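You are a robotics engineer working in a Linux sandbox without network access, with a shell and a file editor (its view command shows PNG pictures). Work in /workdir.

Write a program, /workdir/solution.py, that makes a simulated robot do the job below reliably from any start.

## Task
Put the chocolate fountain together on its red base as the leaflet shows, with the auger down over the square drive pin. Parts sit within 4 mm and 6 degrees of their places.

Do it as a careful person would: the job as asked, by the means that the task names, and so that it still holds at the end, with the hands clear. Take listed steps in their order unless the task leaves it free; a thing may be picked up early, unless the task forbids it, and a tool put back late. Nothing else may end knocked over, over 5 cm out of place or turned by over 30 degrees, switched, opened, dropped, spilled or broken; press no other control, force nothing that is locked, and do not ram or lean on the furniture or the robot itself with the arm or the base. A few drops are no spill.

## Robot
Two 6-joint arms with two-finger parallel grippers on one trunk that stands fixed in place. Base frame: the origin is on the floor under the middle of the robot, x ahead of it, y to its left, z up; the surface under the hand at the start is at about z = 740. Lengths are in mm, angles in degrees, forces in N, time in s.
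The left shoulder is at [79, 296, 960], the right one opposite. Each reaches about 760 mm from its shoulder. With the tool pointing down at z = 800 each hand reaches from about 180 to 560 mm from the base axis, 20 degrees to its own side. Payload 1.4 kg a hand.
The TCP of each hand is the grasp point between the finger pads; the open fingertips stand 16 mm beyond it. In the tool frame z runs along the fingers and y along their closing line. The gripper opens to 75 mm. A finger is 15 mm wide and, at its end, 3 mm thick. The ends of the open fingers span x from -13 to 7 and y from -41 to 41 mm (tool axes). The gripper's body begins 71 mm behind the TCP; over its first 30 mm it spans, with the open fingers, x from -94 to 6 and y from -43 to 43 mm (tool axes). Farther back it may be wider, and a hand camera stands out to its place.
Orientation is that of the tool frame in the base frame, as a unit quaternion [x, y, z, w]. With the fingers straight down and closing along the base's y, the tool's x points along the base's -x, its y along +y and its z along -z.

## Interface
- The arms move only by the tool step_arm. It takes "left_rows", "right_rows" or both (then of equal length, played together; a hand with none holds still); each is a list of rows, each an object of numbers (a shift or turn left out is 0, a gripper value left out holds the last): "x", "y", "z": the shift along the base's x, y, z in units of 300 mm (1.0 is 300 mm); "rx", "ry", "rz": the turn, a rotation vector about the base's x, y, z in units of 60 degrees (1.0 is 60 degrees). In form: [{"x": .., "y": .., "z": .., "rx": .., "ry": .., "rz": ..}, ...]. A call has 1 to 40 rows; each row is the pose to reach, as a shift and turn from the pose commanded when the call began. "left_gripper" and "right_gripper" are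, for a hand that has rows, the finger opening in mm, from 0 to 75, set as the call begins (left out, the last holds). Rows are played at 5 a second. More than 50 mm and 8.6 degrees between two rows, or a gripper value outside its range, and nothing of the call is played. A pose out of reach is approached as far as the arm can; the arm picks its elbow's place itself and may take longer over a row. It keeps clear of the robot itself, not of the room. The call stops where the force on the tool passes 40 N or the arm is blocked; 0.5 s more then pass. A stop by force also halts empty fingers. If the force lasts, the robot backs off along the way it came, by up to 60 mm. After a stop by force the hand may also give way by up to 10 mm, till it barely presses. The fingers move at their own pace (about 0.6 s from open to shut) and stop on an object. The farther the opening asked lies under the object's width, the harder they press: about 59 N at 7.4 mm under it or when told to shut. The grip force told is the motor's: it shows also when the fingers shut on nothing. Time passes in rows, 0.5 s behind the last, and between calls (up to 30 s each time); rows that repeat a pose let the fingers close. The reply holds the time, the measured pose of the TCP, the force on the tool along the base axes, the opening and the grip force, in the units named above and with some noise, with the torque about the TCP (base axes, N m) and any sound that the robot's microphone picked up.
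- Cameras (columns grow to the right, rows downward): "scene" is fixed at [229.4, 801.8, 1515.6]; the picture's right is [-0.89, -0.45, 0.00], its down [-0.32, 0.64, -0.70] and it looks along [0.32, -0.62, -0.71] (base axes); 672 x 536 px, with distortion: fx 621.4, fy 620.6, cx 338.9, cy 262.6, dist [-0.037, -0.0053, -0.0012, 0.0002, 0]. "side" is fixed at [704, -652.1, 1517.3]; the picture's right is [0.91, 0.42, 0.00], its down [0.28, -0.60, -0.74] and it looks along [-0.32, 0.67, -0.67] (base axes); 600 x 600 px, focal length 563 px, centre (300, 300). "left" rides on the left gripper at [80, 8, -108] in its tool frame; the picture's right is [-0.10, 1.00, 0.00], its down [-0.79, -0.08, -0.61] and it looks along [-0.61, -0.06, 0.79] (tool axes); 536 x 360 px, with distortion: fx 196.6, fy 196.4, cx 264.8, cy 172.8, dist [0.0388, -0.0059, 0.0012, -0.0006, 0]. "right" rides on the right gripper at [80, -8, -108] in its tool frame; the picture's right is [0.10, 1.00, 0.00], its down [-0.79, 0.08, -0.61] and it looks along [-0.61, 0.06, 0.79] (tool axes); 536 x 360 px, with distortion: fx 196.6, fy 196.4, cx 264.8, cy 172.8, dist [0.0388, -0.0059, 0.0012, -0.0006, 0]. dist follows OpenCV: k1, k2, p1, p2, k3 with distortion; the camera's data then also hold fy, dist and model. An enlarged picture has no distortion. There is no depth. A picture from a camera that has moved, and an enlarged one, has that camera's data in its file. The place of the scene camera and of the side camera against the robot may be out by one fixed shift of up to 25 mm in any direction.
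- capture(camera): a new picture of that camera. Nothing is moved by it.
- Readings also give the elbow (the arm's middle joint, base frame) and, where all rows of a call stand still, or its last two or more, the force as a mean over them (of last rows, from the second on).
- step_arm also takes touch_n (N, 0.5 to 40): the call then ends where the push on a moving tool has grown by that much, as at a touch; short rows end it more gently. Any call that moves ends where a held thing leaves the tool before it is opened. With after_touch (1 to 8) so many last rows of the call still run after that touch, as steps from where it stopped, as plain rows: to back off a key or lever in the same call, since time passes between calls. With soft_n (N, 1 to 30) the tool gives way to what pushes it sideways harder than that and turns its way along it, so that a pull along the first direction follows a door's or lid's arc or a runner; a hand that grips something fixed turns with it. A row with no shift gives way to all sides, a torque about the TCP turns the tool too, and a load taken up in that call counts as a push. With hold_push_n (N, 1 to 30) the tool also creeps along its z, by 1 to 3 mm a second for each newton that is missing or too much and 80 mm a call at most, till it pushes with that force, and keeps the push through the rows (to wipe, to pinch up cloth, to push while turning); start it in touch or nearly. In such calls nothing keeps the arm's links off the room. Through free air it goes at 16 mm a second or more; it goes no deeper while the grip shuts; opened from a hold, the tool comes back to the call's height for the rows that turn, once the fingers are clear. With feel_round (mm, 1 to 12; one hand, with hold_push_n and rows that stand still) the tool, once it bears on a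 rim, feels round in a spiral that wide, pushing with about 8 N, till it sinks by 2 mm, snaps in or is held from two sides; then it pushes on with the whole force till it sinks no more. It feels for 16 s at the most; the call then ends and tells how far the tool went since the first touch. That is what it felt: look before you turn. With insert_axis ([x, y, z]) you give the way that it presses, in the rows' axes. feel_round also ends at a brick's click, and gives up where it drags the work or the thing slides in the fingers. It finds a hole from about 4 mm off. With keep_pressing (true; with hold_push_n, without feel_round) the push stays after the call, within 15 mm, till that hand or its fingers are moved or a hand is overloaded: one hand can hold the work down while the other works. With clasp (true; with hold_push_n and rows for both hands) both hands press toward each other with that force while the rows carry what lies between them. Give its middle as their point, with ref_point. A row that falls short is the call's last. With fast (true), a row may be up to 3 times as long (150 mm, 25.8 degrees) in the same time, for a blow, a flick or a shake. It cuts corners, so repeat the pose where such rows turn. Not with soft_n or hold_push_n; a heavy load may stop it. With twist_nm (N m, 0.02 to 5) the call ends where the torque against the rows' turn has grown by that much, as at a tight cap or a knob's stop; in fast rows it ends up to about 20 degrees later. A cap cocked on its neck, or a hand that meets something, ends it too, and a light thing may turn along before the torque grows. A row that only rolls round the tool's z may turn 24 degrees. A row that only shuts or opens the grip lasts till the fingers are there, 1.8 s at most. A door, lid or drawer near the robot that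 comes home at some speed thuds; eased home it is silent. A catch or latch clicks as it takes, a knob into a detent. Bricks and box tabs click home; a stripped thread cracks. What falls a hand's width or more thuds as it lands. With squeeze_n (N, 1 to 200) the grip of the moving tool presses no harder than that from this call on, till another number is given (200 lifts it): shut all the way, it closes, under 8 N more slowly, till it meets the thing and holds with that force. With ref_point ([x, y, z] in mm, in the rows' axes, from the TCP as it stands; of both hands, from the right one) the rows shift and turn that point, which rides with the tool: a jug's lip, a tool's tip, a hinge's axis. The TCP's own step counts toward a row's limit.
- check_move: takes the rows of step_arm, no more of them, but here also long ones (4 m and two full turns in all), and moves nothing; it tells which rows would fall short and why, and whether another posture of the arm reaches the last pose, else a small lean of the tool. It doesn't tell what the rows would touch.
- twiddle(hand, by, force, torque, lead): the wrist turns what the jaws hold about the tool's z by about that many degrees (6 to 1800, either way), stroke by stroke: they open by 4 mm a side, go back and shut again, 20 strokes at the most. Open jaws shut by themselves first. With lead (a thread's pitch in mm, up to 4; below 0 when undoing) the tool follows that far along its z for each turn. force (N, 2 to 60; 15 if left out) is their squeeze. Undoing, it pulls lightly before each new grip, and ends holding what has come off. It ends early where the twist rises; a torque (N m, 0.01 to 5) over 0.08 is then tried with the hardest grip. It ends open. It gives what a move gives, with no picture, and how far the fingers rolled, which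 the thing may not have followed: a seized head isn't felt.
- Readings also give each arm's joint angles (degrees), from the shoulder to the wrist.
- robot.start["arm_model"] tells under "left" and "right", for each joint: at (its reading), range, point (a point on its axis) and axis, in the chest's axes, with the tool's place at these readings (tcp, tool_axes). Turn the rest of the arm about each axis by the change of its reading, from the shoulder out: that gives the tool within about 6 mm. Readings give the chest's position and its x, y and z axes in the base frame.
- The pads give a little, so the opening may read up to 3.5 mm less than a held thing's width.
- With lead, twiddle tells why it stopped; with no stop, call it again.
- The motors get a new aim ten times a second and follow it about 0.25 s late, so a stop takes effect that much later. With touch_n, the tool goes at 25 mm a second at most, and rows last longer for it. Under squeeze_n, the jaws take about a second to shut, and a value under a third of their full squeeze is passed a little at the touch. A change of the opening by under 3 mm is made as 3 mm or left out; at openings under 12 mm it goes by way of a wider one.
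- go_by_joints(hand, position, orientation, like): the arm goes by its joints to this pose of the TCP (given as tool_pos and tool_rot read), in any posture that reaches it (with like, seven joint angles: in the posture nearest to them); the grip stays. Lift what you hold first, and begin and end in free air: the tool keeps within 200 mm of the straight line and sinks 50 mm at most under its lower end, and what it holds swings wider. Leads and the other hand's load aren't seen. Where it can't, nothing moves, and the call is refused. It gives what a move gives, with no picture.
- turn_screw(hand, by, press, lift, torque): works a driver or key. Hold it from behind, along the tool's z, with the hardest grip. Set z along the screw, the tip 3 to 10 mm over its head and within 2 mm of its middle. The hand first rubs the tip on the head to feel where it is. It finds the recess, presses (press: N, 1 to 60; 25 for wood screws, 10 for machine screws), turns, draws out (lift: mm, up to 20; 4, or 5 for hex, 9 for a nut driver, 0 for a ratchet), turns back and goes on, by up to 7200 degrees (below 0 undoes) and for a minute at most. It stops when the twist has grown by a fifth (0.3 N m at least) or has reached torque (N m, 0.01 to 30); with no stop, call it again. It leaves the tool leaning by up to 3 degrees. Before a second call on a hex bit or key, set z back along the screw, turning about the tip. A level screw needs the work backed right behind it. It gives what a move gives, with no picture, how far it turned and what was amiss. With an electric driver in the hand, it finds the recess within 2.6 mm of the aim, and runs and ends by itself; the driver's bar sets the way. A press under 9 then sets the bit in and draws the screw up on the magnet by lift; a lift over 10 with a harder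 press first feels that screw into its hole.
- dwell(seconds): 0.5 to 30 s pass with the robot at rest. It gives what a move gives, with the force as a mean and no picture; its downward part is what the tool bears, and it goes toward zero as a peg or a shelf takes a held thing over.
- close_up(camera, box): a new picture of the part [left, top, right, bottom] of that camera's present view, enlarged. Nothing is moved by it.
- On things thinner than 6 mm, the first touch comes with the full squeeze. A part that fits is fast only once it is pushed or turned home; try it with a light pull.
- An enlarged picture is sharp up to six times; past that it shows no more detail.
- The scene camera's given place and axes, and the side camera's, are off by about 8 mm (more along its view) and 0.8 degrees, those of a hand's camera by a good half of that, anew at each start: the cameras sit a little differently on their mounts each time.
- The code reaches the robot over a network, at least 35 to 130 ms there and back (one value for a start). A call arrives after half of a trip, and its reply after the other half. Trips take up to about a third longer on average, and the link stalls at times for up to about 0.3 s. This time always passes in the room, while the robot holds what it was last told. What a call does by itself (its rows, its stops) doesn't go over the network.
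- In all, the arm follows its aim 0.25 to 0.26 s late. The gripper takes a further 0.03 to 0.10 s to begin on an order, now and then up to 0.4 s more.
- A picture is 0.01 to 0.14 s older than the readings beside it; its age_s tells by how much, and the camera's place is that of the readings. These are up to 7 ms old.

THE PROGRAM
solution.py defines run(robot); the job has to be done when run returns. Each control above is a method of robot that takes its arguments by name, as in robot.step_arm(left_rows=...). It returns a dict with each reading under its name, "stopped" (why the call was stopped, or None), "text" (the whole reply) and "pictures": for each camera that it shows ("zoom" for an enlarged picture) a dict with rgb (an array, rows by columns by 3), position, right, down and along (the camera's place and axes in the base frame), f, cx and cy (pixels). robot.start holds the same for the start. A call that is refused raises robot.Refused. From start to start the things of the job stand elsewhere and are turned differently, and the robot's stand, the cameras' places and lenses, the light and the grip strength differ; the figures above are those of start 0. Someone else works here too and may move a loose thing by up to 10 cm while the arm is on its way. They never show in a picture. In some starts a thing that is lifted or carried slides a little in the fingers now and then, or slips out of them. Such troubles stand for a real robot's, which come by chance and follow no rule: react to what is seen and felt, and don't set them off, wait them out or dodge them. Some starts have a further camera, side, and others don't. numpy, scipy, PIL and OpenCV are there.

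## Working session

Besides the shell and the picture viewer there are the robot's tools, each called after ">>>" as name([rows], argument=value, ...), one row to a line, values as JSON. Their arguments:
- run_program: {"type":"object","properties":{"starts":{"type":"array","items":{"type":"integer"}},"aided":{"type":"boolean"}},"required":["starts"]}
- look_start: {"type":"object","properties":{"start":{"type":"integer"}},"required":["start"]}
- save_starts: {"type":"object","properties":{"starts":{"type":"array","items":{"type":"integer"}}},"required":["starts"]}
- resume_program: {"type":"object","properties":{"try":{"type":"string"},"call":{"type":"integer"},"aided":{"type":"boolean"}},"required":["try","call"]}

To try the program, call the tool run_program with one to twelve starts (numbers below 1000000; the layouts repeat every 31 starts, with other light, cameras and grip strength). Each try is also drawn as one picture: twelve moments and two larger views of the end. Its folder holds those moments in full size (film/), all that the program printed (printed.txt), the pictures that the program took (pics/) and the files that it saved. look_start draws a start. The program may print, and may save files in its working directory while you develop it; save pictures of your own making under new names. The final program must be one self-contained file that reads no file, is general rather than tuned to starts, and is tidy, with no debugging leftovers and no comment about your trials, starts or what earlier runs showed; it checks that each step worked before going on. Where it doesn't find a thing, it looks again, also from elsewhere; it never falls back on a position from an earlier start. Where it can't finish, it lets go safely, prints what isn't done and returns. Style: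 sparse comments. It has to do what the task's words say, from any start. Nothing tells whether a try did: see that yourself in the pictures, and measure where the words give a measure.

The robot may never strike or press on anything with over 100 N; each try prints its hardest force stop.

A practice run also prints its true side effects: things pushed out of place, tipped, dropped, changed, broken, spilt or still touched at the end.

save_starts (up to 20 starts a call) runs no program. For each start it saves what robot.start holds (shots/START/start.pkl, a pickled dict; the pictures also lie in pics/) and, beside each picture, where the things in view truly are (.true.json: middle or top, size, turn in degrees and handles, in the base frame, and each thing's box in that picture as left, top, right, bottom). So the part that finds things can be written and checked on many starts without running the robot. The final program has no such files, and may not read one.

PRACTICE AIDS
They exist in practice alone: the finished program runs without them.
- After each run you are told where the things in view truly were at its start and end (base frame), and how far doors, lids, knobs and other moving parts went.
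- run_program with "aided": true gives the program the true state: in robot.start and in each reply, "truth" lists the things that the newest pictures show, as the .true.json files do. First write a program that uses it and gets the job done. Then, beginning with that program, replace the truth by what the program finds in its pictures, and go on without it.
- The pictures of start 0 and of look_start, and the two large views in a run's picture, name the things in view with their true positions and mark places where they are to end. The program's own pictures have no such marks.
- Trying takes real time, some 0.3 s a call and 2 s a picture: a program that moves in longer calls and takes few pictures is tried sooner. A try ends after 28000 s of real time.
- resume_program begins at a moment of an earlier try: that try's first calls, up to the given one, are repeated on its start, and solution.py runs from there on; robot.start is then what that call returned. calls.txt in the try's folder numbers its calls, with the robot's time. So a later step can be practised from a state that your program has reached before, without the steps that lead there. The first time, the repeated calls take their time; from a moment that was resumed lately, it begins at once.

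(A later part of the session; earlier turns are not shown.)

```bash
cd /workdir/runs; grep -H "grip miss" 01[12]*/log.txt | awk '{gsub(/[][]/," "); if ($(NF-2)^2+$(NF-1)^2+$NF^2>4) print}'; f=$(grep -l -E "grip miss \[ ?-?10" 01[12]*/log.txt); n=$(grep -n -E "grip miss \[ ?-?10" $f | cut -d: -f1); sed -n $((n-26)),$((n+22))p $f | cut -c1-170
```

```text
011_start0/log.txt:126 grip miss   1.9 -0.2  1.2 
011_start12/log.txt:203 grip miss  4.  0.4 0.3 
011_start12/log.txt:582 grip miss  4.8 0.3 1.2 
011_start13/log.txt:225 grip miss   3.3 -0.3  0.4 
011_start13/log.txt:623 grip miss  1.2 1.4 2.9 
011_start15/log.txt:633 grip miss   3.8 -0.3  0.7 
011_start21/log.txt: 57 grip miss   2.1 -0.6  1.  
011_start21/log.txt:207 grip miss   0.6 -1.9  0.7 
011_start21/log.txt:415 grip miss  2.3 1.6 0.1 
011_start6/log.txt:810 grip miss  -2.7  0.9 -1.1 
012_start1/log.txt:585 grip miss  3.  0.1 0.4 
012_start16/log.txt:360 grip miss  3.8 0.7 0.2 
012_start18/log.txt:184 grip miss   1.3 -2.4  1.2 
012_start18/log.txt:567 grip miss  2.  0.5 0.1 
012_start18/log.txt:607 grip miss  -10.7  -0.9  -3.  
012_start3/log.txt:142 grip miss  2.  0.  0.1 
583 candidate scene small tier [ 389. -306.] 0.62 True 1
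583 pic 188 scene x4.4 smti62/100/s2n13
584 candidate scene small tier [452. 612.] 0.1 False 1
584 pic 189 scene x6.0 !smti10/100/s1n7
587 pic 190 scene x1.0 le76/84/s1n1 bo81/67/s1n0 ba51/30/s0n0 lati75/80/s0n0 smti54/100/s0n1 shtu62/100/s0n0 pebl82/100/s0n0 cr59/100/s0n0
587 pic 191 side x1.0 bo89/21/s0n0 le77/100/s2n0 !au77/16/s0n1 !lati85/22/s0n0 shtu61/95/s0n0 pebl87/100/s0n0 cr62/86/s0n0
587 STATE found cpu 131 auger [-6.9  3.6 -0.3] yaw -98.0; base [-6.3  3.3  0.5]; bowl [-7.1  3.  -0.2]; crown [-3.   1.5 -0.1]; large tier [-7.4  3.  -0.3]; leaflet [-23.
587 ===== small tier None
587 plan -1.5 left (60, 50)
587  route l 5 gap 56 slack 32
588  mv l 5r [  -8.4    8.2 -127.7] err [-0.9  0.7  7.5] [-0.5 -0.2 -0.2] F [-2  5  0] st [-0.1 -1.  -2.6] op 74.9
590 pic 192 left x1.0 smti68/100/s2n8 le75/34/s1n5
592 pic 193 left x3.6 smti82/100/s1n13
593  mv l 4r [ 29.3 -54.4 -46.4] err [ 1.3 -0.5  0.6] [-0.3 -0.1  0.2] F [-2  5  2] st [-0.2 -0.7 -3.8] op 74.9
595 pic 194 left x2.7 smti73/100/s2n14
596  mv l 1r [-0.3  1.3 -7.1] err [ 2.4  0.5 -0.6] [0.2 0.1 0.1] F [-3  5  1] st [-1.8 -0.4 -3.8] op 74.9
597  mv l 1r [-2.4 -0.5  0. ] err [-0.6 -0.7 -1.4] [ 0.   0.1 -0.2] F [-2  3  0] st [-1.2  0.3 -2.4] op 74.9
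598  mv l 1r [ 0.6  0.6 -3.1] err [ 0.1 -0.2  2.4] [-0.  0.  0.] F [-1  1  0] st [-1.3  0.5 -4.8] op 74.9
599  mv l 1r [-0.1  0.2 -2.4] err [ 0.7 -0.7  2.2] [-0.2 -0.1 -0.1] F [ 1 -2  0] st [-2.   1.2 -7. ] op 74.9
600  mv l 1r [-0.7  0.8 -2.1] err [ 0.3 -0.1 -1.2] [ 0.1 -0.1  0. ] F [ 2 -2  0] st [-2.3  1.3 -5.8] op 74.9
602 pic 195 left x2.8 smti75/100/s1n13
603  mv l 1r [ 0.9 -0.3  0.9] err [ 1.  -0.1 -1.4] [0.  0.1 0.1] F [-1  2  1] st [-1.7  1.3 -4.7] op 74.9
604  mv l 1r [-1.   0.1  1.4] err [ 0.7 -0.3 -1.3] [ 0.  -0.1 -0.1] F [1 1 0] st [-2.4  1.6 -3.4] op 74.9
605  mv l 1r [-0.7  0.3  1.3] err [-0.7  1.3 -4.7] [ 0.3  0.1 -0.1] F [ 1 -1 -1] st [-1.8  0.3  1.3] op 74.9
606  mv l 1r [ 0.7 -1.4  4.6] err [-1.1  3.1 -4.5] [0.5 0.2 0.1] F [-2  4  0] st [-0.7 -2.8  5.8] op 74.9
607  mv l 1r [ 1.2 -3.2  4.4] err [ 1.  -3.4 10.7] [-1.  -0.5 -0.1] F [-1  2  0] st [-1.7  0.6 -4.9] op 74.9
607 grip miss [-10.7  -0.9  -3. ]
608    TRUE small tier [389.0, -310.0, 758.0] [740.0, 776.0] tilt 0 yaw 75.0
608  mv l 5r [-0. -0. -0.] err [ 0.5 -0.6  0. ] [-0.1 -0.1  0.1] F [0 0 0] st [-2.2  1.2 -4.9] op 41.9
608 inhand [38.8  0.  30.1] tilt [54.5  0. ] spin 59.9
609    TRUE small tier [388.0, -307.0, 759.0] [740.0, 778.0] tilt 1 yaw 75.0
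609  mv l 2r [ 0.1  0.1 12. ] err [ -1.    2.1 -11. ] [0.9 0.5 0. ] F [ 0  1 -1] st [-1.3 -0.8  6.1] op 41.9
610    TRUE small tier [387.0, -306.0, 767.0] [747.0, 786.0] tilt 1 yaw 75.0
610  mv l 2r [ 1.  -2.1 12.2] err [-1.9  2.5 -4.9] [1.3 0.6 0. ] F [-3  6  0] st [ 0.6 -3.3 11. ] op 41.9
611    TRUE small tier [388.0, -310.0, 779.0] [760.0, 797.0] tilt 0 yaw 75.0
611  mv l 2r [ 1.9 -2.4 12.3] err [-1.1 -0.3  0.4] [-0.2  0.  -0.2] F [-2  5  0] st [ 1.7 -3.  10.6] op 41.9
612    TRUE small tier [388.0, -310.0, 789.0] [771.0, 808.0] tilt 0 yaw 75.0
612  mv l 2r [ 1.2  0.4 12. ] err [-1.4  0.  -0.6] [-0.2 -0.1 -0.1] F [ 0  1 -2] st [ 3.1 -3.  11.2] op 41.9
614 pic 196 left x2.4 smti75/100/s1n21
614 inhand [37.8  0.  31.5] tilt [54.1  0.1] spin 59.9
617 pic 197 scene x1.0 le76/84/s1n1 bo79/80/s1n0 ba55/51/s0n0 smti60/83/s2n5 lati74/81/s0n0 shtu61/100/s0n0 pebl81/100/s0n0 !cr85/18/s0n0
617 pic 198 side x1.0 bo89/42/s0n0 le77/100/s2n0 !au77/16/s0n1 lati80/59/s0n0 shtu60/100/s0n0 pebl88/100/s0n0 cr63/39/s0n0
617 ===== small tier left
617 spin score -0.0
617  route l 32 gap 38 slack 19
618    TRUE small tier [441.0, 182.0, 1047.0] [1028.0, 1066.0] tilt 1 yaw 120.0
618  mv l 32r [ 56.9 503.3 241.9] err [ 0.1 -5.1  8.7] [-0.2 -0.2  0.1] F [ 1 -1  2] st [1.5 0.9 3.1] op 41.9
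618  route r 27 gap 38 slack 17
619  mv r 27r [161.1 556.2  29.2] err [-1.  -1.1 -0.8] [-0.2  0.  -0.3] F [-2 -3 -2] st [ 3.3 -0.8  2.1] op 74.9
```

```bash
cd /workdir; ls; ls dev; wc -l dev/p*.py; df -h . | tail -1
```

```text
dev
lay.py
pics
runs
shots
solution.py
start0
v
ba.py
build.py
core0.py
debug.py
dv.py
e1.py
e2.py
ed.py
err_005_start0.pkl
err_005_start12.pkl
f1.py
fake.py
m1.py
m2.py
m3.py
m4.py
m4b.py
m5.py
mont.py
old
p1_shapes.py
p2_vision.py
p3_robot.py
p4_belief.py
p5_plan.py
p6_cell.py
p7_job.py
poses0.pkl
prof0.py
rp.py
slips.py
t.py
t_aug.py
t_blk.py
t_err.py
t_fing.py
t_kf.py
t_look.py
t_plan.py
t_scan.py
x_base.py
z1.py
z2.py
z3.py
z4.py
z5.py
z6.py
z7.py
  238 dev/p1_shapes.py
  252 dev/p2_vision.py
  135 dev/p3_robot.py
   92 dev/p4_belief.py
  246 dev/p5_plan.py
  476 dev/p6_cell.py
  508 dev/p7_job.py
   11 dev/prof0.py
 1958 total
/dev/vda        252G  7.0G   75G   9% /
```

```bash
cd /workdir; cat dev/p7_job.py
```

```text
# ---------------------------------------------------------------- the job

PATIENCE = 36
AWKWARD = -4.5
SPINS = np.arange(0, 360, 5) * DEG
TWIST = 15 * DEG


class Builder(Arms):
    def __init__(self, robot):
        super().__init__(robot)
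        self.built, self.homes, self.spin = [], {}, 0.0
        self.fingers_seen, self.calibrated = set(), []
        self.moves, self.insertions, self.corrections, self.setbacks = Counter(), Counter(), Counter(), Counter()

    def todo(self):
        return [name for name in PARTS if name not in self.built]

    # ---- finding things

    def viewpoints(self):
        """Yields cameras, and moves the arms on to new places in between."""
        def hand_views(points, skip):
            for point in points:
                for hand in sorted(HANDS, key=lambda h: length(MOUNT[h] - point) + 500 * bool(self.held[h])):
                    self.park(other_hand(hand))
                    if self.view_from(hand, np.r_[point[:2], TABLE_Z], 340, 50, skip=skip):
                        yield hand
                        break

        def fixed_views(*parked):
            for hand in HANDS:
                self.park(hand, *parked)
            yield from self.fixed

        def last_places():
            return [self.last_seen[name] for name in self.lost() if self.last_seen.get(name) is not None]

        grid = np.array(box((450, 620, 330), (200, -50, 450, -250), [TABLE_Z]))
        yield from self.fixed + self.calibrated
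        yield from fixed_views(*PARKED)
        yield from hand_views(last_places(), 0)
        yield from fixed_views(20, 270)
        yield from fixed_views(75, 240)
        yield from hand_views(grid, 0)
        yield from hand_views(last_places() + list(grid[:4]), 8)

    def comb(self, camera):
        """Searches what one camera shows for all lost things."""
        self.take_in(self.robot.dwell(seconds=0.5))
        view = self.snap(camera)
        self.study(camera, view)
        for name in self.lost():
            last = self.last_seen.get(name)
            if name in self.todo()[:1] and 'base' in self.known and last is not None and self.root(name) == name \
                    and length((last - self.place('base'))[:2]) < 25:
                support = PARTS[name].support
                self.find_on(camera, name, support, inverse(self.pose(support)) @ self.seat(name, 3),
                             doubt((1.2, 1.2, 6), (3, 3, 0)))
            if name in self.known or self.root(name) != name:
                continue
            if name == 'peg block' and 'auger' in self.lost() and 'auger' not in self.built:
                self.belief.put('auger', name, *ON_PEG)
            if name != 'auger':
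                self.find(camera, view, name)
            elif 'peg block' in self.known:
                self.find_on(camera, name, 'peg block', *ON_PEG)

    def hunt(self):
        """Looks for all lost things. Those that are only obstacles are given up after a while."""
        for count, camera in enumerate(self.viewpoints()):
            self.comb(camera)
            self.recheck()
            spare = {'leaflet', 'peg block'} if 'auger' in self.known else {'leaflet'}
            if count > 8 and spare.issuperset(self.lost()):
                self.wanted = [name for name in self.wanted if name in self.known]
            if not self.lost():
                return
        raise Trouble('not found: ' + ', '.join(self.lost()), PATIENCE / 2)

    def recheck(self):
        """Looks closely at each thing that was missed; if no camera shows it, it is lost."""
        for name in sorted(self.missed & self.known):
            self.look(*[(camera, sorted(self.family(name) & self.known)) for camera in self.fixed + self.calibrated])
            if name in self.missed:
                print(f'The {name} is no longer where it was.')
                self.lose(name)

    def calibrate(self, hand):
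        """Learns the arm's errors from the things that its camera sees."""
        self.park(other_hand(hand))
        marks = sorted(('base', 'bowl', 'large tier', 'small tier'),
                       key=lambda name: abs(self.place(name)[1] - 100 - 100 * SIDE[hand]))
        for skip, name in itertools.product((0, 6), marks):
            if self.view_from(hand, self.place(name) + 40 * UP, 330, 45, 60, skip):
                if hand not in self.fingers_seen and self.calibrate_fingers(hand):
                    self.fingers_seen.add(hand)
                before = copy.deepcopy((self.belief, self.missed, self.unspun))
                if len(self.look((hand, ()))) > max(1, len(self.missed)):
                    self.calibrated.append(hand)
                    return
                self.belief, self.missed, self.unspun = before
        raise Trouble(f'the {hand} camera shows nothing that is known', PATIENCE / 3)

    def take_stock(self):
        if not self.known:
            for hand in HANDS:
                if hand not in self.fingers_seen and self.calibrate_fingers(hand):
                    self.fingers_seen.add(hand)
                self.park(hand)
        else:
            self.look(*[(camera, ()) for camera in self.fixed])
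        self.recheck()
        for hand in HANDS[::-1]:
            if self.lost():
                self.hunt()
                self.look(*[(camera, ()) for camera in self.fixed])
                DBG.state(self, 'found')  #D
            if hand not in self.calibrated:
                self.calibrate(hand)
                self.recheck()
                DBG.state(self, 'calibrated')  #D
        if self.lost():
            self.hunt()
        for name in PARTS:
            self.homes.setdefault(name, self.place(name)[:2])

    def read_pin(self):
        """Finds how the square drive pin is turned."""
        self.belief.put('pin', 'base', np.eye(4), doubt(0.1, 0))
        for skip, hand in itertools.product((0, 4, 10), sorted(HANDS, key=lambda h: bool(self.held[h]))):
            self.park(other_hand(hand))
            if self.view_from(hand, self.place('base') + 100 * UP, 190, 40, 30, skip):
                if not self.look((hand, ())) & self.family('base'):
                    self.missed.add('base')
                    raise Trouble('the base is not seen')
                self.known.add('pin')
                self.unspun.add('pin')
                if 'pin' in self.look((hand, ['pin'])):
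                    DBG.state(self, 'pin')  #D
                    return
                self.known.discard('pin')
        raise Trouble('the drive pin is not seen', PATIENCE / 3)

    # ---- taking and leaving parts

    def take(self, name, plan):
        """Grips the part."""
        hand, part = plan.hand, PARTS[name]
        axes = (self.pose(name) @ plan.grip)[:3, :3]

        def goal():
            T = self.pose(name)
            spin = turn_vector(axes @ (T @ plan.grip)[:3, :3].T) @ T[:3, 2]
            return T @ frame(turn(UP * spin)) @ plan.grip

        def fail(what):
            self.grip(hand, WIDE_OPEN)
            self.shift(hand, backed_off(goal(), *plan.standoff), touch_n=20)
            self.missed.add(self.root(name))
            self.lose(name)
            raise Trouble(f'the {name} {what}')

        def sight(strict):
            if name not in self.look((hand, [name])) and (strict or self.root(name) in self.missed):
                fail('is not where it was')

        self.park(other_hand(hand))
        self.travel(hand, backed_off(goal(), *plan.standoff))
        self.look((hand, ()))
        self.unspun |= {name} & {'auger'}
        sight(True)
        self.shift(hand, moved(goal(), 12 * UP))
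        sight(False)
        self.steer(hand, moved(goal(), 5 * UP), within=(1, 2), tries=2)
        self.steer(hand, goal(), within=(1, 1.2), tries=3, touch_n=15)
        sight(False)
        self.steer(hand, goal(), within=(0.8, 0.8), tries=5, touch_n=15)
        DBG.log('grip miss', (inverse(goal()) @ self.pose(hand))[:3, 3].round(1))  #D
        self.grip(hand, 0)
        if not 0.65 * part.width < self.opening[hand] < part.width + 3:
            fail('is not between the fingers')
        T = inverse(self.pose(hand)) @ self.pose(name)
        R = turn(righting(T[:3, 2], unit(T[:3, 2] * [1, 0, 1]))) @ T[:3, :3]
        self.belief.put(name, hand, frame(R, T[:3, 3] * [1, 0, 1]), doubt(1.5, (2, 2, 5 * (name == 'auger'))))
        self.belief.loosen(hand, doubt(1, 0.3))
        self.held[hand] = name
        DBG.inhand(self, hand)  #D

    def pick(self, name, plan):
        self.take(name, plan)
        self.hoist(plan.hand, HOVER)
        self.check_hold(plan.hand)

    def check_hold(self, hand):
        """Finds how the part lies in the fingers, allowing for ever larger slides."""
        name = self.held[hand]
        for shift in (0.5, 6, 12):
            self.slide(hand, shift, 1.5 * shift)
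            if name in self.look((hand, [name])):
                DBG.inhand(self, hand)  #D
                return
            self.shift(hand, moved(self.pose(hand), 2 * UP))
        raise Trouble(f'the {name} is not seen in the {hand} hand', 3)

    def align(self, hand, T):
        self.steer(hand, self.holding(hand, T), self.belief.local(self.held[hand])[:3, 3], (0.5, 3), 4)

    def lower(self, hand, target, until, mouth):
        """Lowers the held part along target(height), with care at the mouth. Gives the height where it ended."""
        def offset():
            height = self.place(self.held[hand])[2] - target(0)[2, 3]
            return height, length((self.place(self.held[hand]) - target(height)[:3, 3])[:2])

        (height, aside), lag, waits = offset(), -4.0, 0
        while height > until - 1 and lag < (3 if height < until + 2 else 7):
            step = np.clip((height - (max(mouth, until) if height > mouth - 4 else until)) / 2.5, 2.5, 12)
            if aside > 0.8 and 0.5 < height - mouth < 6 and waits < 4:
                step, waits = 0, waits + 1
            aimed = height - step
            stopped = self.nudge(hand, self.holding(hand, target(aimed)))
            height, aside = offset()
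            lag = 0.8 * lag + height - aimed
            DBG.offset(self, self.held[hand], target(0), f'lag {lag:.1f}')  #D
            if stopped or self.rest[hand][2] - self.stretch(hand)[2] > 20:
                break
        return height

    def let_go(self, hand, parent, pose, spread):
        name, self.held[hand] = self.held[hand], None
        self.belief.put(name, parent, inverse(self.pose(parent)) @ pose, spread)
        self.grip(hand, self.opening[hand] + 10)
        self.grip(hand, WIDE_OPEN)
        self.shift(hand, backed_off(self.pose(hand), *WAYS_IN[1]))

    def set_down(self, hand):
        """Stands the held part on the table where it is best fitted from, or the auger on its peg."""
        name = self.held[hand]
        pegged = name == 'auger' and 'peg block' in self.known
        spots = [((self.pose('peg block') @ ON_PEG[0])[:3, 3], 0)] if pegged else self.spots(name)
        space = self.space(hand, False)
        scores = np.array([seat_scores(space, spot, HOVER, self.holding(hand, frame(about_z(SPINS), spot))) + onward
                           for spot, onward in spots])
        if not np.isfinite(scores).any():
            raise Trouble(f'no place to put the {name} down', 4)
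        i, j = np.unravel_index(scores.argmax(), scores.shape)
        DBG.log('set down', name, spots[i], round(scores.max(), 1))  #D

        def target(height):
            foot = (self.pose('peg block') @ ON_PEG[0])[:3, 3] if pegged else spots[i][0]
            return frame(about_z(SPINS[j]), foot + height * UP)

        self.park(other_hand(hand))
        self.travel(hand, self.holding(hand, target(HOVER + 20 * pegged)))
        self.check_hold(hand)
        self.look((hand, ()), *[(camera, [name]) for camera in self.fixed])
        if self.missed & self.known:
            raise Trouble('something has been moved')
        self.align(hand, target(12 + 18 * pegged))
        height = self.lower(hand, target, -3, 18 if pegged else -10)
        self.press(hand, -1)
        if height > 5:
            raise Trouble(f'the {name} does not reach the table')
        rest = frame(target(0)[:3, :3], [*self.place(name)[:2], target(0)[2, 3]])
        self.let_go(hand, 'peg block' if pegged else None, rest, on_table(name, 2, 10))
        if name not in self.look((hand, [name])):
            self.lose(name)

    def spots(self, name):
        return free_spots(self.spaces(), self.things(), name, np.array(list(self.homes.values())))

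    def make_way(self):
        """Moves a part that would be hard to fit from where it stands. Gives whether there was one."""
        spaces, things, todo = self.spaces(), self.things(), self.todo()
        for name in todo:
            direct = plan_fitting(spaces, things, name).score
            if direct < AWKWARD and name != 'auger' and (self.moves[name] < 2 or np.isinf(direct)):
                plan = plan_relay(spaces, things, name, self.spots(name))
                DBG.log('relay?', name, round(direct, 1), round(plan.score, 1), plan.hand)  #D
                if plan.score > max(direct + 1.5, -25 if name == todo[0] else AWKWARD):
                    self.pick(name, plan)
                    self.moves[name] += 1
                    self.set_down(plan.hand)
                    return True
        return False

    # ---- fitting parts

    def seat(self, name, height=0.0):
        """The part's pose that high over its seat. The way leads through the top of its support, which may lean."""
        part, base = PARTS[name], self.pose('pin' if name == 'auger' else 'base')
        top = carry(self.pose(part.support), getattr(SOLIDS[part.support], 'height', 0) * UP[None])[0]
        lean = (top - base[:3, 3]) * [1, 1, 0] * np.clip(height / (part.mouth - part.seat), 0, 1)
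        return moved(base @ frame(about_z(self.spin)), lean + UP * (part.seat + height))

    def height(self, name):
        return self.place(name)[2] - self.place('base')[2] - PARTS[name].seat

    def misfit(self, name):
        """How far the part is from its place; under 1 is good."""
        axis = carry(self.pose(name), np.outer([0, min(SOLIDS[name].height, 90)], UP)) - self.place('base')
        return max(length(axis[:, :2]).max() / 2.7, abs(self.height(name)) / 2, self.lean(name) / (2.5 * DEG))

    def lean(self, name):
        return length(self.pose(name)[:2, 2])

    def survey_top(self, hand, name):
        """Looks at the part and the fountain's top with all cameras. Gives what was seen."""
        top = [name] + (self.built or ['base'])[-2:]
        for tube in set(self.built) & {'long tube', 'short tube', 'auger'}:
            self.belief.loosen(tube, doubt(0, (0.4, 0.4, 0)))
        seen = self.look((hand, [name]), *[(camera, top) for camera in self.lens if camera != hand])
        DBG.offset(self, name, self.seat(name), f'misfit {self.misfit(name):.2f}')  #D
        if not seen & (self.family('base') - {name}):
            self.missed.add('base')
            raise Trouble('the fountain is not seen')
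        return seen

    def watch(self, hand):
        self.slide(hand, 0.7, 1)
        if self.held[hand] not in self.survey_top(hand, self.held[hand]):
            self.check_hold(hand)

    def post_observer(self, hand):
        """Brings the other hand's camera to bear on the fountain's top, clear of where this hand will go."""
        name, other = self.held[hand], other_hand(hand)
        home = self.holding(hand, self.seat(name))
        busy = self.space(hand).balls(np.array([home, backed_off(home, *WAYS_IN[1])])).reshape(-1, 4)
        point = self.place('base') + UP * (PARTS[name].over - 10)
        if self.view_from(other, point, 280, 20, 35, 3 * (self.insertions[name] - 1), busy):
            self.look((other, ()))

    def choose_spin(self, hand):
        """Settles from which side the held part is fitted. Gives whether there is one."""
        name = self.held[hand]
        part, spins = PARTS[name], SPINS[::18] if name == 'auger' else SPINS
        self.spin = 0.0
        seats = self.seat(name) @ frame(about_z(spins))
        scores = seat_scores(self.space(hand, False), seats[0, :3, 3], part.over - part.seat + HOVER,
                             self.holding(hand, seats))
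        self.spin = spins[scores.argmax()]
        DBG.log('spin score', round(scores.max(), 1))  #D
        return np.isfinite(scores.max())

    def wiggle(self, hand):
        """Circles a part that has stuck under a light push, and twists the auger. Gives whether it sank."""
        name = self.held[hand]
        self.press(hand, 7)
        start = self.height(name)
        for radius in (1.5, 2.5, 3.5, 5):
            now, foot = self.pose(hand), self.place(name)
            twists = 3 * radius * DEG * np.sin(np.arange(13) * np.pi / 6) * (name == 'auger')
            path = frame(about_z(twists), foot + np.vstack([ring(radius, 0, 12), ORIGIN]))
            self.play(hand, path @ moved(now, -foot), touch_n=15)
            DBG.offset(self, name, self.seat(name), 'wiggle')  #D
            if self.height(name) < start - 2:
                return True
        return False

    def work_down(self, hand, until):
        """Lowers the held part onto the fountain until it is that high over its seat."""
        name = self.held[hand]
        for _ in range(4):
            height = self.lower(hand, lambda h: self.seat(name, h), until, PARTS[name].mouth - PARTS[name].seat)
            if until and height < until + 4:
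                return
            self.press(hand, -1)
            self.watch(hand)
            if self.height(name) < until + 2:
                return
            if self.height(name) < height + 1.5 and not self.wiggle(hand):
                break
        if name == 'auger':
            self.known.discard('pin')
        raise Trouble(f'the {name} does not go down')

    def install(self, hand):
        name = self.held[hand]
        over, mouth = PARTS[name].over - PARTS[name].seat, PARTS[name].mouth - PARTS[name].seat
        self.insertions[name] += 1
        self.park(other_hand(hand))
        self.travel(hand, self.holding(hand, self.seat(name, over + HOVER)))
        self.post_observer(hand)
        self.watch(hand)
        self.align(hand, self.seat(name, over + 13))
        self.watch(hand)
        self.align(hand, self.seat(name, over + 11))
        if over > mouth + 15:
            self.work_down(hand, mouth + 12)
            self.watch(hand)
        self.work_down(hand, 0)
        self.settle(hand)

    def settle(self, hand):
        """Stands the seated part upright, lets go of it and checks it."""
        name = self.held[hand]
        for _ in range(3):
            if self.misfit(name) < 0.7:
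                break
            for depth in (2, 1, 1):
                self.nudge(hand, self.holding(hand, self.seat(name, min(self.height(name), 0) - depth)))
            self.press(hand, -1)
            self.watch(hand)
        if self.height(name) > 2.5:
            raise Trouble(f'the {name} does not go home')
        self.let_go(hand, PARTS[name].support, self.pose(name), doubt((0.8, 0.8, 1.2), (1.5, 1.5, 3 * (name == 'auger'))))
        self.inspect(hand, name)

    def inspect(self, hand, name):
        """Counts a part that was left on the fountain as built if it sits well."""
        if name not in self.survey_top(hand, name):
            self.belief.loosen(name, doubt((2, 2, 6), (4, 4, 0)))
            self.unspun |= {name} & {'auger'}
            if self.view_from(hand, self.place(name) + 20 * UP, 220, 35, 30):
                self.look((hand, ()))
            if name not in self.survey_top(hand, name):
                self.lose(name)
                raise Trouble(f'the {name} is not on the fountain')
        rocks = name == 'short tube' and self.lean(name) > 0.9 * DEG and self.corrections[name] < 3
        if self.misfit(name) < 1 + 0.25 * min(self.corrections[name], 3) and not rocks:
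            self.built.append(name)
            DBG.state(self, name)  #D

    def correct(self, name):
        """Grips a part that sits badly and sets it right. The short tube, which bears the top, is turned to stand firm."""
        options, plans = grips(name, SPINS, PARTS[name].tilts[1] * DEG), []
        for space in self.spaces():
            scores = seat_scores(space.without(name), self.place(name), HOVER, self.pose(name) @ options)
            plans.append(Plan(scores.max(), space.hand, options[scores.argmax()], WAYS_IN[1]))
        plan = max(plans, key=lambda p: p.score)
        if np.isinf(plan.score):
            raise Trouble(f'no grip on the {name}', 4)
        self.corrections[name] += 1
        self.take(name, plan)
        self.spin = 0.0
        self.spin = turn_vector(self.seat(name)[:3, :3].T @ self.pose(name)[:3, :3])[2]
        self.post_observer(plan.hand)
        self.watch(plan.hand)
        if name == 'short tube':
            self.hoist(plan.hand, 28)
            self.spin = max(self.spin - TWIST, self.spin + TWIST, key=lambda spin: self.space(plan.hand).posture(
                self.holding(plan.hand, frame(about_z(spin), self.place(name)))).slack)
            self.align(plan.hand, self.seat(name, 26))
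            self.watch(plan.hand)
        if self.height(name) > 2:
            self.work_down(plan.hand, 0)
        self.settle(plan.hand)

    # ---- the whole

    def advance(self):
        """Does the next step of the job."""
        self.take_stock()
        name, hand = self.todo()[0], next((hand for hand in HANDS if self.held[hand]), None)
        DBG.log('=====', name, hand)  #D
        if name == 'auger' and 'pin' not in self.known:
            self.read_pin()
        elif hand and self.held[hand] == name and self.choose_spin(hand):
            self.install(hand)
        elif hand:
            self.set_down(hand)
        elif self.root(name) == 'base':
            self.inspect(min(HANDS, key=lambda h: length(self.place(h) - self.place(name))), name)
            if name not in self.built:
                self.correct(name)
        elif not self.make_way():
            plan = plan_fitting(self.spaces(), self.things(), name)
            if np.isinf(plan.score):
                raise Trouble(f'no grip on the {name}', 4)
            DBG.log('plan', round(plan.score, 1), plan.hand, plan.standoff)  #D
            self.pick(name, plan)

    def attempt(self, step, *arguments):
        """Runs a step. Gives the weight of its trouble, or 0."""
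        try:
            step(*arguments)
        except (Trouble, self.robot.Refused, np.linalg.LinAlgError) as trouble:
            print(f'Setback: {trouble}')
            DBG.log('TROUBLE', trouble, '' if isinstance(trouble, Trouble) else traceback.format_exc())  #D
            self.setbacks[str(trouble)] += 1
            return getattr(trouble, 'weight', 1) + self.setbacks[str(trouble)] - 1
        return 0

    def withdraw_both(self):
        for hand in HANDS:
            self.attempt(self.withdraw, hand)

    def build(self):
        patience = PATIENCE
        while self.todo() and patience > 0:
            weight = self.attempt(self.advance)
            patience -= weight + 0.15
            if weight:
                self.withdraw_both()
        for hand in HANDS:
            for _ in range(3):
                if self.held[hand] and self.attempt(self.set_down, hand):
                    self.withdraw_both()
        for hand in HANDS:
            self.attempt(self.park, hand)
        return self.todo()


def run(robot):
    undone = Builder(robot).build()
    print('Not fitted: ' + ', '.join(undone) if undone else 'The fountain is put together.')
```

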